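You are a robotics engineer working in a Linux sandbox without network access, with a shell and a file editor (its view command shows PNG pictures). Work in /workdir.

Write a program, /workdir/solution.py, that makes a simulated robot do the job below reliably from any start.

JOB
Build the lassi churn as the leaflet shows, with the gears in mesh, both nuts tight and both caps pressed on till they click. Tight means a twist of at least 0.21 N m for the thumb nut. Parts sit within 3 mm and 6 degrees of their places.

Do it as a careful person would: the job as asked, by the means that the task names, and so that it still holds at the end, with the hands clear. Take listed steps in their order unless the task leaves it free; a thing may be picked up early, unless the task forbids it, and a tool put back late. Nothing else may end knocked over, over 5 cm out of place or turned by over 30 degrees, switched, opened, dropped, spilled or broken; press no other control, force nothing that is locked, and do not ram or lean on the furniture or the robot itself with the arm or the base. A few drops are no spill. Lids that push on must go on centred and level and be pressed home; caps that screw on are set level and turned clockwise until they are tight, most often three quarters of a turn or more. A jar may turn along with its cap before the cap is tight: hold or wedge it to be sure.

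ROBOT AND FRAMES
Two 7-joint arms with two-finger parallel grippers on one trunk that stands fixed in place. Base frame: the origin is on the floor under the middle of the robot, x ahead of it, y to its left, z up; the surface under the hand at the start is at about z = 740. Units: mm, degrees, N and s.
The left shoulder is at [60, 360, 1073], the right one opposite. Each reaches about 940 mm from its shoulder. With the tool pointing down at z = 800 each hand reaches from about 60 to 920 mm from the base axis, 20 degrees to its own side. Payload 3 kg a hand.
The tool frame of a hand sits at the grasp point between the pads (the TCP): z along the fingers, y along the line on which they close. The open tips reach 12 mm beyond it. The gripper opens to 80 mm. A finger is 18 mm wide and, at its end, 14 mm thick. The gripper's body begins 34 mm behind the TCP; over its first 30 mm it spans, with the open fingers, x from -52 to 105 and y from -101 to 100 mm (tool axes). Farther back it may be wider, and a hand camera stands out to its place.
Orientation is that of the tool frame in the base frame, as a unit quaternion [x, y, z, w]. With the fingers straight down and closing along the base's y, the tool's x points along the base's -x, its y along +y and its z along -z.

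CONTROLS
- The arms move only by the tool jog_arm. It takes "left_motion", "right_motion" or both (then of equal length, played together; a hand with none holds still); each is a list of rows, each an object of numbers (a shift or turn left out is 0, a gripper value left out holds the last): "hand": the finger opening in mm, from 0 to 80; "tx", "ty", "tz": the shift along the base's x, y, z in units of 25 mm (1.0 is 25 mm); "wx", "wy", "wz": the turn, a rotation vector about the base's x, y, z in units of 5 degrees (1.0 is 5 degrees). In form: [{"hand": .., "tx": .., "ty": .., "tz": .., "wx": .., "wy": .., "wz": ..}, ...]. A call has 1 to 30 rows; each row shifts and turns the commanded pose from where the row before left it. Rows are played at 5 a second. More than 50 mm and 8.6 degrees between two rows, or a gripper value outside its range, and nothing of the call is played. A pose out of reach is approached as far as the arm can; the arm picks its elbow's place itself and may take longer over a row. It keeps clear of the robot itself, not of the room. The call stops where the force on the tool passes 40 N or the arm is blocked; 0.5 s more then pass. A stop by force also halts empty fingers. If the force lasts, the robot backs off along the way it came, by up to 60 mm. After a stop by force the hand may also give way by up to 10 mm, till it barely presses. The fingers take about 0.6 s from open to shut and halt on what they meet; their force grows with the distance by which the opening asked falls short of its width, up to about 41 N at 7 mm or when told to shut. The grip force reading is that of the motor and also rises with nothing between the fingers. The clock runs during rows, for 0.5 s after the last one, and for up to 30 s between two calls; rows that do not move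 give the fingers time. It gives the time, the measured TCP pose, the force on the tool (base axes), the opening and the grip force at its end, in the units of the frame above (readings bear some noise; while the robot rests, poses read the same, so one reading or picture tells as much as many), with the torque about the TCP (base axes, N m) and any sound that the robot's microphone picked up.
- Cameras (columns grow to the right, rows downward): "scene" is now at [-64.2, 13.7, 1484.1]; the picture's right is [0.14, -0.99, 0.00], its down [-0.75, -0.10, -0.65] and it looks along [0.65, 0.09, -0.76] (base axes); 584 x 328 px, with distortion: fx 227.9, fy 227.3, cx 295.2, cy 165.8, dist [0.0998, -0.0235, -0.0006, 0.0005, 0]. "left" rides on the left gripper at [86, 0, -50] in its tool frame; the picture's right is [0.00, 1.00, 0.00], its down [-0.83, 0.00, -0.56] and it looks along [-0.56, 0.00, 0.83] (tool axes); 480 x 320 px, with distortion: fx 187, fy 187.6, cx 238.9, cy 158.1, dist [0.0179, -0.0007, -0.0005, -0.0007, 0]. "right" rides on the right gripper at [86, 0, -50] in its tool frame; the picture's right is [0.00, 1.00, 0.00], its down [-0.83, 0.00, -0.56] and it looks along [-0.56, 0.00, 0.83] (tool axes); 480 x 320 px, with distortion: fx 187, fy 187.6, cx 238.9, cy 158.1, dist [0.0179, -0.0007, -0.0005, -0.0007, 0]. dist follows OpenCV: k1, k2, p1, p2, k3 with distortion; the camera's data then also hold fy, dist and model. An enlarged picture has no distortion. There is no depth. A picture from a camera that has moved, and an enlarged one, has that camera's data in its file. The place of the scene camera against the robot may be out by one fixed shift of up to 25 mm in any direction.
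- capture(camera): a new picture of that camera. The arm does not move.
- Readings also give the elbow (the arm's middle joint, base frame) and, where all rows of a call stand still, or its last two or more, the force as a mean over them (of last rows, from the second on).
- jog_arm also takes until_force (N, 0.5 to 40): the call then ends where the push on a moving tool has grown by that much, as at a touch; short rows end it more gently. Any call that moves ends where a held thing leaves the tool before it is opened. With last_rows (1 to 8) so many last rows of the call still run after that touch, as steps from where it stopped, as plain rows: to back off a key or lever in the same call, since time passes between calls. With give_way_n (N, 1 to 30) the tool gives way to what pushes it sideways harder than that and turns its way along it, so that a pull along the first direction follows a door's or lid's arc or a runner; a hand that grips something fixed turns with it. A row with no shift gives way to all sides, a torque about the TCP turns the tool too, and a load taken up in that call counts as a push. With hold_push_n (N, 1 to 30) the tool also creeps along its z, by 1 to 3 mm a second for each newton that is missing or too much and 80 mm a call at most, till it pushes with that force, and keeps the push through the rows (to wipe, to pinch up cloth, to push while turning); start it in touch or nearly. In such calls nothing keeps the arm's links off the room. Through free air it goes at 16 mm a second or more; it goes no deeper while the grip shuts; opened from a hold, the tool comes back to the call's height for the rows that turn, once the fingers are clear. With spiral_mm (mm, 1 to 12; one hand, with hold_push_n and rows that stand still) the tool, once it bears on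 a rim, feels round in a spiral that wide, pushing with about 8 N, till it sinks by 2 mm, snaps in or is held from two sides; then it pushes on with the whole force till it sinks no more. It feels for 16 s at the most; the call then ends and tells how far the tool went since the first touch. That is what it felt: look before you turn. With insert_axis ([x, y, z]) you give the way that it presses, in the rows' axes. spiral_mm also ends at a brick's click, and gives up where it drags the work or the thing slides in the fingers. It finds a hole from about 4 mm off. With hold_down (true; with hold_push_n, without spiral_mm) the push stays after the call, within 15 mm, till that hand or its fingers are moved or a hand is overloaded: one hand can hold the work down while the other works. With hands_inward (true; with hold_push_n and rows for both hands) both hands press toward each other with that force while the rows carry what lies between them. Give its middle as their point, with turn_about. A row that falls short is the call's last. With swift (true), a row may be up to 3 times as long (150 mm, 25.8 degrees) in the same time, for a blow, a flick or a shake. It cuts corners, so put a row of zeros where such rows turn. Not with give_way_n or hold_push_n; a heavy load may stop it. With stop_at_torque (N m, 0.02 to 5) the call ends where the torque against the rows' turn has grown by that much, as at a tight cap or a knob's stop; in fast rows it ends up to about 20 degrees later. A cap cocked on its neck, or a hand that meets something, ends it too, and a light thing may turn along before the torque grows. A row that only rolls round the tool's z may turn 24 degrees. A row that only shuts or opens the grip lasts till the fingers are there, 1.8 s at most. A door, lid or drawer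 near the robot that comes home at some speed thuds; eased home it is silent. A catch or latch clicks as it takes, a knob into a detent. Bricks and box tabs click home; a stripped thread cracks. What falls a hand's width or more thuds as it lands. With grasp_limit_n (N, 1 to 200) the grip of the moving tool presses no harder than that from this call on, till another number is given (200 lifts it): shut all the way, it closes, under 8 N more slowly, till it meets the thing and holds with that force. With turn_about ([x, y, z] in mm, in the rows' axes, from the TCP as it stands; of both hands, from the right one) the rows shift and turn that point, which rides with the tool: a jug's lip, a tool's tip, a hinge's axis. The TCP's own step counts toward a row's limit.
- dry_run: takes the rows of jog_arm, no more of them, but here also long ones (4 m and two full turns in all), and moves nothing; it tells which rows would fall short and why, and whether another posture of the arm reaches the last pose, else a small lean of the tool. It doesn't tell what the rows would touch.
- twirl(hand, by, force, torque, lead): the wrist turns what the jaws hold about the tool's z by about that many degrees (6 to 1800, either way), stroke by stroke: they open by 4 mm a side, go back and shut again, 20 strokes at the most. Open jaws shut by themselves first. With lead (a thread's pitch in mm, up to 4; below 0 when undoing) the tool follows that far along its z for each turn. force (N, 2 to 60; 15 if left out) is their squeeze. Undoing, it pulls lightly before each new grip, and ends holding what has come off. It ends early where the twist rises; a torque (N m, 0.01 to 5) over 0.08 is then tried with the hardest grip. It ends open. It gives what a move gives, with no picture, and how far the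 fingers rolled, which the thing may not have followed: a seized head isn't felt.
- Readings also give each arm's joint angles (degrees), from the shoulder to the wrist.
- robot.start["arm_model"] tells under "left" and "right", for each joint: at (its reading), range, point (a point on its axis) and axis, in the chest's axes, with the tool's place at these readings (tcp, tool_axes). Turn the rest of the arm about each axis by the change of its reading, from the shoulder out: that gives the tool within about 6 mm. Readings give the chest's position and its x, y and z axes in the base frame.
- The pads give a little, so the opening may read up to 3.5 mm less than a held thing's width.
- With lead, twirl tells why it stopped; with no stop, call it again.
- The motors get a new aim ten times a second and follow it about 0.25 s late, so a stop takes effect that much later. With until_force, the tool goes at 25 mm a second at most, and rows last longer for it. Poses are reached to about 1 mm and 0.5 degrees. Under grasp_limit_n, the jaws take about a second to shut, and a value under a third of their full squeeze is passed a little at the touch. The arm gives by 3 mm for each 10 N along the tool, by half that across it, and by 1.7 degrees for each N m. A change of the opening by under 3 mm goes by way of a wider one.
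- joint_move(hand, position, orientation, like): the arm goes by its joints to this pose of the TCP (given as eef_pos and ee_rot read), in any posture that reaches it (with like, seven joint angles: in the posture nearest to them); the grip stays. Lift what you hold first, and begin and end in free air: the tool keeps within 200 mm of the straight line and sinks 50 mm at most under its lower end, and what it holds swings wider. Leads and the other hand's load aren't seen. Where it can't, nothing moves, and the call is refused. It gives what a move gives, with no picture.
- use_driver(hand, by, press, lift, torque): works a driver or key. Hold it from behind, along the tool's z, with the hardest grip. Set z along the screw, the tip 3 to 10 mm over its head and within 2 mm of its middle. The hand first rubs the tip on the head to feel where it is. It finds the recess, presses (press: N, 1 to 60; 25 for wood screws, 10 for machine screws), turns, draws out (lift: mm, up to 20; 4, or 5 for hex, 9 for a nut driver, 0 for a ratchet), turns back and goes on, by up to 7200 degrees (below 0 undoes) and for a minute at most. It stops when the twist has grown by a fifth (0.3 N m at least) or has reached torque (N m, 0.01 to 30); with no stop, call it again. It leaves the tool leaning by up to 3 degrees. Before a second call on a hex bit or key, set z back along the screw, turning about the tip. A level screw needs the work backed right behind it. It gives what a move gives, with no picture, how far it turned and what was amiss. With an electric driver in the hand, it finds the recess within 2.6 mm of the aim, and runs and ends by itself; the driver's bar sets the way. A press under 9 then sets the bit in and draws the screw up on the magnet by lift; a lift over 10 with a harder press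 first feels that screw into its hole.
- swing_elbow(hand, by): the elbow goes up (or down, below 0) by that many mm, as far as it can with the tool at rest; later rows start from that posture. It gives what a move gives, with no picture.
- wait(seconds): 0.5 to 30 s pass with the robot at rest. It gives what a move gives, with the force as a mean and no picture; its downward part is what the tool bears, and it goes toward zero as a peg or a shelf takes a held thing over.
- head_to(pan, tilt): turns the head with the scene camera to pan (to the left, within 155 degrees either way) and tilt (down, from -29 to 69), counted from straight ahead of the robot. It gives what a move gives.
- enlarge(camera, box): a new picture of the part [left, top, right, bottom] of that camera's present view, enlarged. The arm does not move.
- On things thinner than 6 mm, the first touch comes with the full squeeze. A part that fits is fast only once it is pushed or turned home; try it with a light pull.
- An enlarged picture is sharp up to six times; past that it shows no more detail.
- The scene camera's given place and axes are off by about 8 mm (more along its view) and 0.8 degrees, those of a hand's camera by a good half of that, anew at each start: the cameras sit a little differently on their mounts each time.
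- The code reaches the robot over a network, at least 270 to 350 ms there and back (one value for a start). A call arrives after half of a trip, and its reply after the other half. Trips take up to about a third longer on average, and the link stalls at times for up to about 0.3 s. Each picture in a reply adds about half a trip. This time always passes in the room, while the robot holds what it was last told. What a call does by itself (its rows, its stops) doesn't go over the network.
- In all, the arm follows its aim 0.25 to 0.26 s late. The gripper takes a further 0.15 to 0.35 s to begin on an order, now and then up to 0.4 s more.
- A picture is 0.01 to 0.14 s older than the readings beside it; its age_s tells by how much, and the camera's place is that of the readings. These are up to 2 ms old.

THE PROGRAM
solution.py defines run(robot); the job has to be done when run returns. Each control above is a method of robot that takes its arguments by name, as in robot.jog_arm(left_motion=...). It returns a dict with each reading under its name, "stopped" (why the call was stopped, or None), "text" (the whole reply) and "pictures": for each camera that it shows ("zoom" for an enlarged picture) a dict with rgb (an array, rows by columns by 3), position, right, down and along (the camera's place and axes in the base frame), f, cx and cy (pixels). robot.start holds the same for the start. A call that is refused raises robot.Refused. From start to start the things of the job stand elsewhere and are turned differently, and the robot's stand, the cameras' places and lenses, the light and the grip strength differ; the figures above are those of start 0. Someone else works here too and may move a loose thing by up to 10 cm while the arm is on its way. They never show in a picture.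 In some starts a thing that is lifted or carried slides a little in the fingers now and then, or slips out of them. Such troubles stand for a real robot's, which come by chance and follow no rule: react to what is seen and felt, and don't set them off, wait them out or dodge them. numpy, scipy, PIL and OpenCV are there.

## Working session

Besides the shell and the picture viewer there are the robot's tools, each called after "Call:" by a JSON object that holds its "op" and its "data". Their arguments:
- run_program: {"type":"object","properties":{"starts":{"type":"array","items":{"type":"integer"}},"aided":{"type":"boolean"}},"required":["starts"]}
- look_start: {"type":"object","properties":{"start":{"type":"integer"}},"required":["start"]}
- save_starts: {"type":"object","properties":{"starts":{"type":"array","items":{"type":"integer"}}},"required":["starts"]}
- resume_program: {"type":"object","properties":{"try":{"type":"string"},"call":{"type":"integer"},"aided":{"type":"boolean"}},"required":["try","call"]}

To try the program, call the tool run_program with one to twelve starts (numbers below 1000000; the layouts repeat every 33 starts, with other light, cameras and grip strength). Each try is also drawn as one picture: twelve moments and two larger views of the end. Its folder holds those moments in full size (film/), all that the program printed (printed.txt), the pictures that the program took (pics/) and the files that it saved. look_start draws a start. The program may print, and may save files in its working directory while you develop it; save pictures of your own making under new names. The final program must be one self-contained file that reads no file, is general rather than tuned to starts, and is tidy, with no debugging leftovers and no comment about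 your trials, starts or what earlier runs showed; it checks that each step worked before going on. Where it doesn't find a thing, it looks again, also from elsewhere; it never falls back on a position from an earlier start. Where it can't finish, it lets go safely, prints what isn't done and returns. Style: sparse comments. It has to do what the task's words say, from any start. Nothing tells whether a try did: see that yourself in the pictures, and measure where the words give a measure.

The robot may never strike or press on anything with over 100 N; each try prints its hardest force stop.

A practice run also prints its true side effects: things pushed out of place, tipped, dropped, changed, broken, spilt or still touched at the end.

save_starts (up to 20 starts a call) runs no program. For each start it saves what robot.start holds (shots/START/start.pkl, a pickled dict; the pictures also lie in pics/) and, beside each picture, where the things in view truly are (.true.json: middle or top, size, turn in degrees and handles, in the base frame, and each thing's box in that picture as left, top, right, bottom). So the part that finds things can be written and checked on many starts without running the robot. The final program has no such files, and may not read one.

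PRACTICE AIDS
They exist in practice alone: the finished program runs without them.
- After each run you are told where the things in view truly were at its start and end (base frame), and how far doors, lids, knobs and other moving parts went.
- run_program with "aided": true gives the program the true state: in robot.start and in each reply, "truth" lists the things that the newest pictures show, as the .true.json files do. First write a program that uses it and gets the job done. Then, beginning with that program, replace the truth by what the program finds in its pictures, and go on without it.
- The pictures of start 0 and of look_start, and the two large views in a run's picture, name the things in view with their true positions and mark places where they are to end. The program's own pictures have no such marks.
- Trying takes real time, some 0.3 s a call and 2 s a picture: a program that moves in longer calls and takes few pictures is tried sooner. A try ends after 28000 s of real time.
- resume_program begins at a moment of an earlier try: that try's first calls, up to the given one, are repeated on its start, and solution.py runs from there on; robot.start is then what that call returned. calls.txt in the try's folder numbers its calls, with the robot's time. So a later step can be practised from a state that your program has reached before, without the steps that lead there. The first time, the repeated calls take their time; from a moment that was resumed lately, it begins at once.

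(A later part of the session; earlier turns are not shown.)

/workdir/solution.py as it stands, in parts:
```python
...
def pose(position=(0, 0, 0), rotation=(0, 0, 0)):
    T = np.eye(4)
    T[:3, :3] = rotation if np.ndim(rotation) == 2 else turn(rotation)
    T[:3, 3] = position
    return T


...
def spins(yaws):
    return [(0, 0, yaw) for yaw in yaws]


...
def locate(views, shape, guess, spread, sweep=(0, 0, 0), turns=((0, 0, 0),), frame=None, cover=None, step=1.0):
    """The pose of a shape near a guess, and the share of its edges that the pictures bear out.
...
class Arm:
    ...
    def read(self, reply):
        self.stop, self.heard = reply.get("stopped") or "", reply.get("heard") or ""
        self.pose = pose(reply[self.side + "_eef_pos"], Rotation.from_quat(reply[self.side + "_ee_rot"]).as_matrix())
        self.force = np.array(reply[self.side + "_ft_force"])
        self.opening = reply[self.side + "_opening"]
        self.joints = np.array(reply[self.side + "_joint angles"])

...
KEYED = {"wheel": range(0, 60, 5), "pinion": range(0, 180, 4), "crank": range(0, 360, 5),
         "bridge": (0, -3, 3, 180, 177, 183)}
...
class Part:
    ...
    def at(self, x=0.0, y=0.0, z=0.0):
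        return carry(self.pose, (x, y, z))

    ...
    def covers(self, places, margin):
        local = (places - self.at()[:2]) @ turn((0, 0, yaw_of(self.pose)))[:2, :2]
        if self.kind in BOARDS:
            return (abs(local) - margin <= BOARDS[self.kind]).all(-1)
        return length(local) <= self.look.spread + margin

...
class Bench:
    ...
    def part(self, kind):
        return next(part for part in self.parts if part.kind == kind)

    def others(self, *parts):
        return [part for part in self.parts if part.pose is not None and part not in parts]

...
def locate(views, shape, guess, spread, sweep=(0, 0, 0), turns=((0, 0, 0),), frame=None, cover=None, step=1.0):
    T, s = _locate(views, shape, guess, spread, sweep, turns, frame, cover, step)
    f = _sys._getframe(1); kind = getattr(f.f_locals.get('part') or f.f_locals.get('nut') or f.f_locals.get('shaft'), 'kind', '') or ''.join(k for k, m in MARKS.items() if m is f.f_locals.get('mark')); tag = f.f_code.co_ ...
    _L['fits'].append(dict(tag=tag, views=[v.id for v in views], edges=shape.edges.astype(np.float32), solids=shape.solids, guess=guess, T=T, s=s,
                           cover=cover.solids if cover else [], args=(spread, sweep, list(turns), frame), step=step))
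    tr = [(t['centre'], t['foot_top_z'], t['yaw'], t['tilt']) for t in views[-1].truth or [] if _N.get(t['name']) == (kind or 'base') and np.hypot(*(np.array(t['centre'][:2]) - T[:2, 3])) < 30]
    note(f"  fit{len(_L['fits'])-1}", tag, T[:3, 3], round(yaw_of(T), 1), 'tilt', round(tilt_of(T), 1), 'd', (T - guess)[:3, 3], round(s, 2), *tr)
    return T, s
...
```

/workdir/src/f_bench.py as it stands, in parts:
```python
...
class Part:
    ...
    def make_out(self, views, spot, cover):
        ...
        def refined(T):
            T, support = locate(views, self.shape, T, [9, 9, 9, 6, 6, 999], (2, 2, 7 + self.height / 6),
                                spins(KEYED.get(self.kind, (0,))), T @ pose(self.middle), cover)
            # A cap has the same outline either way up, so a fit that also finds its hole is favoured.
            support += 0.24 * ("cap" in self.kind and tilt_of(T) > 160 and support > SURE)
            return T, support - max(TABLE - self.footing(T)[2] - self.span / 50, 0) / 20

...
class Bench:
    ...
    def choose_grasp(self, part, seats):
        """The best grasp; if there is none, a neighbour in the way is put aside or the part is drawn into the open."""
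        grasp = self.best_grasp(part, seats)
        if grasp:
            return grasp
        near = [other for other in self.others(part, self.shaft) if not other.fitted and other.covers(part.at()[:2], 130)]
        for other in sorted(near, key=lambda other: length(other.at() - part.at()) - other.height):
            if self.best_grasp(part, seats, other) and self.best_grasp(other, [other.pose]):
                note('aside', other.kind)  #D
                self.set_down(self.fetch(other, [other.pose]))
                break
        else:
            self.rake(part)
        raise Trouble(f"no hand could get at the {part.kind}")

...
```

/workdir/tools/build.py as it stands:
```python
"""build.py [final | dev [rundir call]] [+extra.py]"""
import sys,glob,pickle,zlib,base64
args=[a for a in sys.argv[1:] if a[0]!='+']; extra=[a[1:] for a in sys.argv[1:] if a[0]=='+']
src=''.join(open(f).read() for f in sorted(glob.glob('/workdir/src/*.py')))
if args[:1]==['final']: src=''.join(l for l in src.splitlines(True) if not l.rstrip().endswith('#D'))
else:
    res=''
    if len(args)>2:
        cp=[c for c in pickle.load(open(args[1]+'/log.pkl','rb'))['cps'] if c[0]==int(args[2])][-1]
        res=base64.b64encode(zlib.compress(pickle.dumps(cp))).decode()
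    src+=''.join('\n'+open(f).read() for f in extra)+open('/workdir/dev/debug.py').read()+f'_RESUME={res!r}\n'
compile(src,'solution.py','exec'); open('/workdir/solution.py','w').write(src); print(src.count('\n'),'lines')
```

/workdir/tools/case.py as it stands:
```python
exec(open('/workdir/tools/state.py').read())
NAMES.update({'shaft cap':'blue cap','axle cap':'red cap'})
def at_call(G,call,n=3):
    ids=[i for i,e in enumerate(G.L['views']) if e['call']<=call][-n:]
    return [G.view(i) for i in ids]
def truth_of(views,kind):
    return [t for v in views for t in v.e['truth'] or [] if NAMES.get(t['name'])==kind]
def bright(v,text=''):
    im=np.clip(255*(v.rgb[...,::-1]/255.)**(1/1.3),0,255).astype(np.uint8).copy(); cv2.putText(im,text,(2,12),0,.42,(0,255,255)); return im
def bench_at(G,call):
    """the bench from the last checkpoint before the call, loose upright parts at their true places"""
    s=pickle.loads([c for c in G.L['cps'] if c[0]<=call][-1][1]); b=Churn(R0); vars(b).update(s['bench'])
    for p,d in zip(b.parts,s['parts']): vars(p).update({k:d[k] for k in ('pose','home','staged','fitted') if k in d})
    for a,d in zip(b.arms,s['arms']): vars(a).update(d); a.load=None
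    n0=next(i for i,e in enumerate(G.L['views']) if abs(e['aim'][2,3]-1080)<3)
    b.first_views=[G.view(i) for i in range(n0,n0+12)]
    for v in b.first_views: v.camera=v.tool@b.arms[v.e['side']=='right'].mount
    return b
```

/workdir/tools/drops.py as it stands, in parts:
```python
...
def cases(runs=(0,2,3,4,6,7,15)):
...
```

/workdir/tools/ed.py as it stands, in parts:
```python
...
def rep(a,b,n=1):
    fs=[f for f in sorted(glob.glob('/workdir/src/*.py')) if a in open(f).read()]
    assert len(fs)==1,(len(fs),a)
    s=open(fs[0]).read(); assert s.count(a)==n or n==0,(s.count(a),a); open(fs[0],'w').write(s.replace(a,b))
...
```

```bash
cd /workdir && cat src/g_job.py; cat dev/drop_test.py
```

```text
# ---------------------------------------------------------------- the steps of the leaflet

PITCH, PAST_SHOULDER = 1.25, 162
# A weak grip slips on the nut before the full torque, so later rounds ask for less, though always over 0.21 N m.
TORQUES = (0.3, 0.3, 0.3, 0.3, 0.28, 0.26, 0.25, 0.24, 0.24)
SLIDERS = ("wheel", "spacer", "lid")
HOLLOWS = {"lid": "rim", "bush": "hole"}
WIGGLES = {"wheel": (8, -8, 16, -16, 24, -24, 30), "pinion": (12, -12, 24, -24, 6, -6, 18, -18, 30),
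           "crank": (3, -3, 6, -6, 9, -9)}


class Churn(Bench):
    def seats(self, part):
        """The poses in which the hand may leave the part; one that slides down the shaft is left higher up."""
        line = yaw_of(self.base.pose)
        yaws = line + np.arange(0, 360, 180 if part.kind == "bridge" else 12)
        if part.kind in ("wheel", "pinion"):
            yaws = yaw_of(self.shaft.pose) + np.arange(0, 360, 60)
        if part.kind == "crank":
            yaws = [line - wrap(yaw_of(self.part("pinion").pose) - line, 36) * 10 / 24]
        level = MARKS["shaft"].level - PALM - GRIPS[part.kind][1] + 2 if part.kind in SLIDERS else part.level
        return [upright(self.base.at(part.offset, z=level), yaw) for yaw in yaws]

    def vantage(self, arm, tool, points, cover, tried):
        """A pose aloft, turned like the tool, from which the camera sees the points past the fingers and their load."""
        tool = self.aloft(arm, tool)
        camera, own = tool @ arm.mount, fingers(round(arm.opening)).placed(tool)
        if arm.load:
            own += arm.load.shape.blank().placed(tool @ arm.held)
        options = []
        for shift in grid(range(-240, 241, 15), range(-240, 241, 15), (0,)):
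            ray = camera[:3, 3] + shift - points.mean(0)
            slant = np.degrees(np.arctan2(length(ray[:2]), ray[2]))
            stale = any(length(tool[:3, 3] + shift - T[:3, 3]) < 40 for T in tried)
            options.append((abs(slant - 16) / 6 + length(shift) / 60 + 9 * stale, shift))
        halo = np.concatenate([points + (*step, 0) for step in circle(8, 4)])
        best = np.inf, arm.within_reach(tool)
        for cost, shift in sorted(options, key=lambda option: option[0])[:300]:
            if cost < best[0] and np.isfinite(arm.strain(shifted(tool, shift))):
                local = carry(inverse(camera), halo - shift)
                lost = (abs(local[:, :2]) > local[:, 2:] * [1.2, 0.8]).any(1) | own.hides(camera[:3, 3], halo - shift)
                cost += 15 * lost.mean() + 15 * cover.hides(camera[:3, 3] + shift, points).mean()
                best = min(best, (cost, shifted(tool, shift)), key=lambda option: option[0])
        note('   vantage', round(best[0], 1), (best[1] - tool)[:2, 3], quiet=True)  #D
        return best[1]

    def seek_mark(self, arm, tool, name, offset):
        """Measures a mark of the churn with the hand that will use it, from several places if need be."""
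        mark, tried = MARKS[name], []
        for attempt in range(4):
            if attempt == 2:
                self.find_churn(arm, 105, range(-30, 31, 5))
            guess = self.base.at(offset, z=mark.level)
            cover = self.cover(guess, self.part(mark.owner), arm.load)
            tried.append(self.vantage(arm, tool, guess + mark.shape.above(-6).cloud[::3], cover, tried))
            if length((tried[-1] - arm.aim)[:3, 3]) > 3:
                self.travel(arm, tried[-1])
            found = self.sight_mark(arm, mark, guess)
            if found is not None:
                return found
        raise Trouble(f"the {name} is not to be seen")

    def find_churn(self, arm, sweep, turns):
        """Measures anew where the churn stands as a whole."""
        built, back = [part for part in self.parts if part.fitted], inverse(self.base.pose)
        shape = sum((part.shape.placed(back @ part.pose) for part in built if part.look.spread > 45), Shape())
        corners = carry(self.base.pose, grid((-ROD_SPAN, 0, ROD_SPAN), (-50, 50), (60,)))
        self.travel(arm, arm.within_reach(shifted(self.vantage(arm, arm.aim, corners, Shape(), []), (50 + sweep) * UP)))
        view = arm.look(corners, sweep + 20)
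        T, support = locate([view], shape, self.base.pose, [99, 99, 0, 0, 0, 99], (sweep, sweep, 0),
                            spins(turns), cover=self.cover(arm.aim[:3, 3], *built), step=1 + sweep / 50)
        if support > SURE:
            for part in built:
                part.pose = T @ back @ part.pose

    def line_up(self, arm, part):
        """Holds the part just over what takes it; gives its pose where it enters and the place where it ends."""
        _, seat = self.seat_chooser(part, self.seats(part))(arm, arm.held, arm.width)
        tool = seat @ inverse(arm.held)
        name = {"pot": "ring", "shaft": "socket", "bridge": "rod"}.get(part.kind) or PINS[abs(part.offset)]
        tops = [self.seek_mark(arm, tool, name, offset)
                for offset in ((-ROD_SPAN, ROD_SPAN) if part.kind == "bridge" else (part.offset,))]
        top = end = np.mean(tops, 0)
        if part.kind in HOLLOWS:
            end = self.seek_mark(arm, tool, HOLLOWS[part.kind], 0)
        elif part.kind in SLIDERS:
            end = self.shaft.at()
        self.inspect(arm)
        effort, seat = self.seat_chooser(part, self.seats(part))(arm, arm.held, arm.width)
        if effort > 100:
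            self.set_down(arm)
            raise Trouble(f"the {part.kind} sits too far askew in the fingers")
        yaw = yaw_of(seat)
        if part.kind == "bridge":
            yaw += wrap(bearing(tops[1] - tops[0]) - yaw, 180)
        entry = pose(top, swing(UP, self.shaft.pose[:3, 2] if part.kind in SLIDERS else UP) @ turn((0, 0, yaw)))
        hover = entry @ pose({"pot": 22, "shaft": 22, "bridge": 35}.get(part.kind, 11) * UP) @ inverse(arm.held)
        if not arm.move(self.above(arm, hover), hover, speed=100):
            arm.missed.append(hover)
            raise Trouble(f"the {part.kind} did not get over its place")
        self.inspect(arm)
        return entry, end

    def lowest(self, arm, part, goal):
        """The height to which the hand can lead a part before the palm meets the top of the shaft."""
        tip = np.c_[goal[:2, 3] + circle(4, 4), np.full(4, TABLE + MARKS["shaft"].level)]
        height = goal[2, 3]
        while height > TABLE + part.level and clearance(at_height(goal, height) @ inverse(arm.held), 80, tip) > 5:
            height -= 1
        return max(height, TABLE + part.level)

    def fit(self, part):
        arm = self.fetch(part, self.seats(part))
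        goal, end = self.line_up(arm, part)
        try:
            goal = self.lead(arm, part, goal, end)
        except Slip:
            if part.kind == "nut" or "cap" in part.kind:
                raise
        if part.kind == "nut":
            part.fitted = True
            return
        self.release(arm)
        part.pose = at_height(goal, TABLE + part.level)
        self.confirm(arm, part)

    def lead(self, arm, part, goal, end):
        """Takes the part from where it enters as far down as the hand goes with it; gives its pose there."""
        floor = TABLE + part.level
        goal = self.feed(arm, slid_to(goal, max(goal[2, 3] - 5, floor)), shifts(2.5 if part.height > 80 else 1.3))
        if part.kind in (*WIGGLES, *SLIDERS, *HOLLOWS):
            trials = [upright((0, 0, 0), yaw) for yaw in WIGGLES.get(part.kind, ())] + shifts(1)
            goal = self.feed(arm, slid_to(goal, TABLE + PAST_SHOULDER), trials[:13])
        if part.kind in (*SLIDERS, *HOLLOWS):
            goal = upright((*end[:2], goal[2, 3]), yaw_of(goal))
        if part.kind in SLIDERS:
            goal = self.feed(arm, at_height(goal, self.lowest(arm, part, goal)), shifts(1))
        elif "cap" in part.kind:
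            self.press(arm, part)
        elif part.kind != "nut" and goal[2, 3] > floor + 1:
            goal = self.feed(arm, at_height(goal, floor), shifts(1))
        return goal

    def press(self, arm, cap):
        for _ in range(8):
            if "snap" in arm.heard:
                arm.move(shifted(arm.aim, -2 * UP), shifted(arm.aim, 0.3 * max(arm.force[2], 0) * UP), speed=10)
                return
            arm.move(shifted(arm.aim, -2.5 * UP), speed=10, until_force=25)
            note('push', arm.pose[2, 3], arm.force, arm.heard)  #D
            if arm.force[2] > 28 and "snap" not in arm.heard:
                break
        raise Trouble(f"the {cap.kind} did not click")

    def confirm(self, arm, part):
        """Makes sure by eye that the part sits at its height, with more views where the first leaves doubt."""
        views = []
        for side in (0, 45, -90):
            if side:
                self.travel(arm, self.above(arm, shifted(arm.aim, side * arm.aim[:3, 1] - 25 * arm.aim[:3, 0])), 80)
            if part is self.shaft:
                part.fitted = self.sight_shaft(arm) is not None
            else:
                views.append(arm.look(part.cloud(), 8))
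                play = 12 * (part.kind in WIGGLES)
                T, support = locate(views, part.shape, part.pose, [3, 3, 6, 2, 2, 20 * (part.kind in KEYED)], (4, 4, 6),
                                    spins(range(-play, play + 1, 3)), cover=self.cover(part.at(), part))
                if support > SURE - 0.05 and abs(T[2, 3] - part.pose[2, 3]) < 3.5:
                    part.pose, part.fitted = at_height(T, part.pose[2, 3]), True
            if part.fitted:
                return
        part.pose = T if views and support > SURE else None
        raise Trouble(f"the {part.kind} does not sit in its place")

    def tighten(self, nut):
        arm = next(arm for arm in self.arms if not arm.resting())
        height = GRIPS["nut"][1]
        for torque in TORQUES:
            if not arm.load or lean_of(arm.aim) > 1.5 or length(arm.held[:3, 3] - height * UP) > 1.8:
                arm.load = None
                arm.grip(44)
                self.sight_nut(arm, nut)
                arm.move(tool_at(nut.at(z=height), arm.split(arm.aim)[5]), speed=25)
            arm.load, start = None, arm.aim
            to_go = max(nut.at()[2] - TABLE - nut.level, 0) / PITCH * 360
            arm.work("twirl", by=float(min(to_go + 360, 1080)), force=30.0, lead=PITCH, torque=torque)
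            note('twirl', arm.stop, arm.split(arm.pose), arm.force, arm.opening, arm.joints)  #D
            nut.pose = shifted(nut.pose, (arm.aim - start)[:3, 3])
            if "torque asked for" in arm.stop:
                self.sight_nut(arm, nut)
                if nut.at()[2] < TABLE + nut.level + 2.2:
                    self.rise(arm)
                    self.find_churn(arm, 10, range(-6, 7, 2))
                    return
                arm.work("twirl", by=-180.0, lead=-PITCH)
        raise Trouble("a nut does not come tight")

    def sight_nut(self, arm, nut):
        view = arm.look(nut.cloud(), 8)
        T, support = locate([view], nut.shape, nut.pose, [3, 3, 4, 0.5, 0.5, 0], (6, 6, 6),
                            cover=self.cover(nut.at(), nut))
        if support < SURE:
            raise Trouble("a nut is not on its rod")
        nut.pose = upright(T[:3, 3])

    def persist(self, step, *values):
        """Does a step, beginning it anew from a safe height whenever it goes wrong."""
        for attempt in range(8):
            try:
                return step(*values)
            except Trouble as trouble:
                note('TROUBLE', trouble)  #D
                if attempt == 7 or isinstance(trouble, Loss):
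                    raise
                print(f"Trying again because {trouble}.")
            with suppress(Trouble):
                self.withdraw(let_go=attempt % 2)

    def withdraw(self, let_go):
        for arm in self.arms:
            self.rise(arm)
            if arm.load and let_go:
                self.set_down(arm)

    def build(self):
        self.prepare()
        for part in self.parts[1:]:
            if part.fitted: continue  #D
            checkpoint(self)  #D
            self.persist(self.fit, part)
            if part.kind == "nut":
                self.persist(self.tighten, part)
            if part.kind == "bridge" and abs(wrap(yaw_of(part.pose) - yaw_of(self.base.pose))) > 90:
                self.base.pose = self.base.pose @ upright((0, 0, 0), 180)
            self.done += 1

    def prepare(self):
        if restore(self): return  #D
        self.calibrate_on_pads()
        for arm in self.arms[::-1]:
            self.persist(self.calibrate_on_base, arm)
        self.base.fitted = True
        self.chart_parts()


def run(robot):
    churn = Churn(robot)
    try:
        churn.build()
        print("The churn is built.")
    except (Trouble, robot.Refused, ValueError) as trouble:
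        print(f"Stopped because {trouble}. Not done:", ", ".join(part.kind for part in churn.parts[churn.done:]))
        with suppress(Trouble, robot.Refused):
            churn.withdraw(let_go=True)
    with suppress(Trouble, robot.Refused):
        churn.park()
_PLAN = {}
_follow = Arm.follow
def _drop_follow(self, poses, opening=None, **options):
    part = self.load
    if part and _PLAN.get(part.kind) and len(poses) > 8 and not options and poses[-1][2, 3] > TABLE + 180:
        rng = _PLAN['rng']; _PLAN[part.kind] -= 1
        high = [k for k, T in enumerate(poses) if T[2, 3] > TABLE + 150]
        k = min(int(rng.choice(high)), 24)
        tip = rng.uniform(15, 45) if part.kind in ('crank', 'pot') and rng.random() < 0.8 else rng.uniform(0, 8)
        leg = poses[:k + 1]; n = int(tip / 7.5) + 1; axis = heading(rng.uniform(0, 360))
        leg += [leg[-1] @ pose(rotation=tip * (i + 1) / n * axis) for i in range(n)]
        self.load = part.pose = None
        _follow(self, leg)
        self.grip(self.width + 25); self.grip(80)
        note('DROP', part.kind, self.aim[:3, 3], round(tip))
        raise Slip('the test drop ' + part.kind)
    return _follow(self, poses, opening, **options)
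Arm.follow = _drop_follow
_prepare, _build0 = Churn.prepare, Churn.build
def _prep(self):
    _prepare(self)
    rng = _PLAN['rng'] = np.random.default_rng(int(abs(self.base.at()[0] * 1000 + self.base.at()[1])))
    for group in _GROUPS: _PLAN[str(rng.choice(group))] = 1
    note('PLAN', list(_PLAN))
def _carry(self, part):
    arm = self.fetch(part, self.seats(part))
    _, seat = self.seat_chooser(part, self.seats(part))(arm, arm.held, arm.width)
    self.travel(arm, self.above(arm, seat @ inverse(arm.held)))
    self.set_down(arm); note('RECOVERED', part.kind)
def _build(self):
    try: return _build0(self)
    except Trouble as t:
        note('TROUBLE the LOSS', t); print('LOSS', t); self.parts[self.done].fitted = True; self.parts[self.done].pose = None
    if self.shaft.pose is None: self.shaft.pose = upright(self.base.at(z=26))
    self.parts = [p for p in self.parts if not (p.fitted and p.pose is None and p.kind not in ('pot', 'bridge', 'pinion'))]
    for p in self.parts:
        if p.fitted and p.pose is None: p.pose = shifted(self.base.pose, p.level * UP)
    for part in list(self.parts):
        if _PLAN.get(part.kind) and not part.fitted:
            try: self.withdraw(True); self.persist(_carry, self, part)
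            except Trouble as t:
                note('TROUBLE the LOSS', t); print('LOSS', t); part.fitted = True; part.pose = shifted(self.base.pose, part.level * UP)
Churn.prepare, Churn.build = _prep, _build
_GROUPS = [('pot', 'pot', 'shaft', 'shaft', 'wheel', 'lid', 'spacer'), ('bridge', 'bridge', 'pillar'), ('bush', 'bush', 'collar', 'pinion', 'nut', 'blue cap'), ('crank',)]
```

```bash
cd /workdir && cat tools/ed.py tools/beam2 tools/mockall tools/tr && cat tools/beam.py && python3 tools/build.py final && python3 tools/lint.py
```

```text
import glob
def rep(a,b,n=1):
    fs=[f for f in sorted(glob.glob('/workdir/src/*.py')) if a in open(f).read()]
    assert len(fs)==1,(len(fs),a)
    s=open(fs[0]).read(); assert s.count(a)==n or n==0,(s.count(a),a); open(fs[0],'w').write(s.replace(a,b))
def redef(name,new):
    """replace the def (function or method) of that name"""
    import re
    hits=[(f,m) for f in sorted(glob.glob('/workdir/src/*.py')) for m in re.finditer(r'^( *)def '+name+r'\(',open(f).read(),re.M)]
    assert len(hits)==1,(name,len(hits))
    f,m=hits[0]; s=open(f).read(); ind=len(m.group(1))
    e=re.compile(r'\n+(?= {0,%d}\S)|\n*\Z'%ind).search(s,m.end())
    new=new.strip('\n')
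    open(f,'w').write(s[:m.start()]+new+s[e.start():] if new else s[:m.start()].rstrip('\n')+s[e.start():])
#!/bin/bash
cd /workdir; export OMP_NUM_THREADS=1; a=(); b=(); i=0; for x in "$@"; do if ((i++%2)); then a+=($x); else b+=($x); fi; done
python3 tools/beam.py ${a[@]} > /tmp/b1 2>&1 & python3 tools/beam.py ${b[@]} > /tmp/b2 2>&1; wait; sort -n /tmp/b1 /tmp/b2
#!/bin/bash
cd /workdir; export OMP_NUM_THREADS=1; python3 tools/mock.py $(seq 0 2 32) > /tmp/m1 2>&1 & python3 tools/mock.py $(seq 1 2 32) > /tmp/m2 2>&1; wait; cat /tmp/m1 /tmp/m2 | sed 's/  */ /g' | awk '/^start/{printf "\n%s:",$2; next} /^ grasp/{if($NF>50) printf " %s %s%s;",$2,$NF,/STAGE/?"S":""; next} /^ set down/{next} /^ time/{$1=$2=$3=$4=$5=$6=""} {printf " %s",$0}' | sed 's/  */ /g'
#!/bin/bash
for d in /workdir/runs/$1_start*; do echo "== ${d##*start}: $(grep -E 'TROUBLE|Traceback' $d/notes.txt | sed 's/ [0-9]*s\] TROUBLE the//; s/^\[//; s/ out of the fingers//; s/is no longer where it was/moved/' | tr '\n' ';' | cut -c1-600)"; done
exec(open('/workdir/tools/case.py').read())
note=lambda *a,**k: "-v" in sys.argv and print(*a)
C=pickle.load(open('/workdir/view/cases.pkl','rb')); ims=[]
for a in [a for a in sys.argv[1:] if a!="-v"]:
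    c=C[int(a)]; G=Log(c['run']); vs=[G.view(i) for i in c['views']]; p=Part(c['kind'],0,0); t=time.time(); cov=Shape((),c['cover'])
    T,s=p.make_out(vs,c['spot'],cov); tr=c['truth']; d=length(carry(T,p.middle)-carry(c['T'],p.middle)); same=d<3 and (T[:3,2]@c['T'][:3,2]>.98 or p.kind in REVERSIBLE and T[:3,2]@c['T'][:3,2]<-.98)
    print(a,c['kind'],round(c['s'],2),'>',round(s,2),'same' if same else f"DIFF {tilt_of(c['T']):.0f}>{tilt_of(T):.0f} true {tr and (tr['tilt'],round(length(carry(T,p.height/2*UP)-tr['centre'])))}",f'{time.time()-t:.0f}s',flush=True)
    ims.append(overlay(vs[1],p.shape,T,cov,a))
cv2.imwrite('/workdir/view/a.png',mont(ims[:12],3,.7))
1912 lines
unused def run
undefined set()
long [1428] trailing []
words []
```

```bash
cd /workdir && sed -n 1428p solution.py && python3 - <<'E'
exec(open('tools/ed.py').read())
rep('''            T, support = locate(views, self.shape, T, [9, 9, 9, 6, 6, 999], (2, 2, 7 + self.height / 6),
                                spins(KEYED.get(self.kind, (0,))), T @ pose(self.middle), cover)
''','''            sweep = (36, 1, 2) if self.kind == "bridge" else (2, 2, 7 + self.height / 6)
            T, support = locate(views, self.shape, T, [9, 9, 9, 6, 6, 999], sweep, spins(KEYED.get(self.kind, (0,))),
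                                T @ pose(self.middle), cover)
''')
rep('''        near = [other for other in self.others(part, self.shaft) if not other.fitted and other.covers(part.at()[:2], 130)]
''','''        near = [other for other in self.others(part, self.shaft)
                if not other.fitted and other.covers(part.at()[:2], 130)]
''')
E
python3 tools/build.py final && python3 tools/lint.py; python3 tools/build.py dev; python3 - <<'E'
import pickle
C=pickle.load(open('/workdir/view/cases.pkl','rb'))
print(len(C),[(i,c['run'][-12:]) for i,c in enumerate(C) if c['kind']=='bridge'])
E
```

```text
        near = [other for other in self.others(part, self.shaft) if not other.fitted and other.covers(part.at()[:2], 130)]
1914 lines
unused def run
undefined set()
long [] trailing []
words []
2008 lines
407 [(1, '019_start1'), (127, '023_start36'), (187, '024_start20'), (193, '024_start23'), (203, '024_start26'), (204, '024_start27'), (205, '024_start27'), (206, '024_start27'), (207, '024_start27'), (208, '024_start27'), (209, '024_start27'), (210, '024_start27'), (214, '025_start58'), (215, '025_start58'), (216, '025_start58'), (217, '025_start58'), (218, '025_start58'), (228, '026_start75'), (244, '030_start1'), (245, '030_start1'), (273, '030_start10'), (299, '030_start13'), (323, '030_start14'), (324, '030_start14'), (346, '030_start18'), (347, '030_start18'), (356, '030_start3'), (361, '030_start5'), (362, '030_start5'), (363, '030_start5')]
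```

```bash
cd /workdir && time tools/beam2 1 127 187 193 203 206 228 244 273 299 324 347 356 361 362 363 249 307 292 20 41
```

```text
1 bridge 0.83 > 0.84 same 11s
20 nut 0.35 > 0.8 DIFF 91>119 true (119, 1) 6s
41 shaft 0.44 > 0.56 DIFF 91>92 true (92, 1) 5s
127 bridge 0.86 > 0.86 same 11s
187 bridge 0.86 > 0.86 same 12s
193 bridge 0.83 > 0.84 same 14s
203 bridge 0.83 > 0.83 same 13s
206 bridge 0.8 > 0.8 same 13s
228 bridge 0.84 > 0.84 same 16s
244 bridge 0.86 > 0.86 same 14s
249 crank 0.27 > 0.73 DIFF 116>121 true (121, 1) 13s
273 bridge 0.8 > 0.8 same 16s
292 lid 0.18 > 0.76 DIFF 9>93 true (94, 1) 5s
299 bridge 0.84 > 0.84 same 14s
307 crank 0.19 > 0.77 DIFF 8>18 true (18, 1) 11s
324 bridge 0.8 > 0.82 same 13s
347 bridge 0.84 > 0.83 same 13s
356 bridge 0.56 > 0.85 same 14s
361 bridge 0.55 > 0.75 DIFF 89>89 true None 14s
362 bridge 0.45 > 0.78 DIFF 114>41 true (41, 1) 17s
363 bridge 0.82 > 0.83 same 17s
real	2m17.163s
user	4m17.386s
sys	0m7.839s
```

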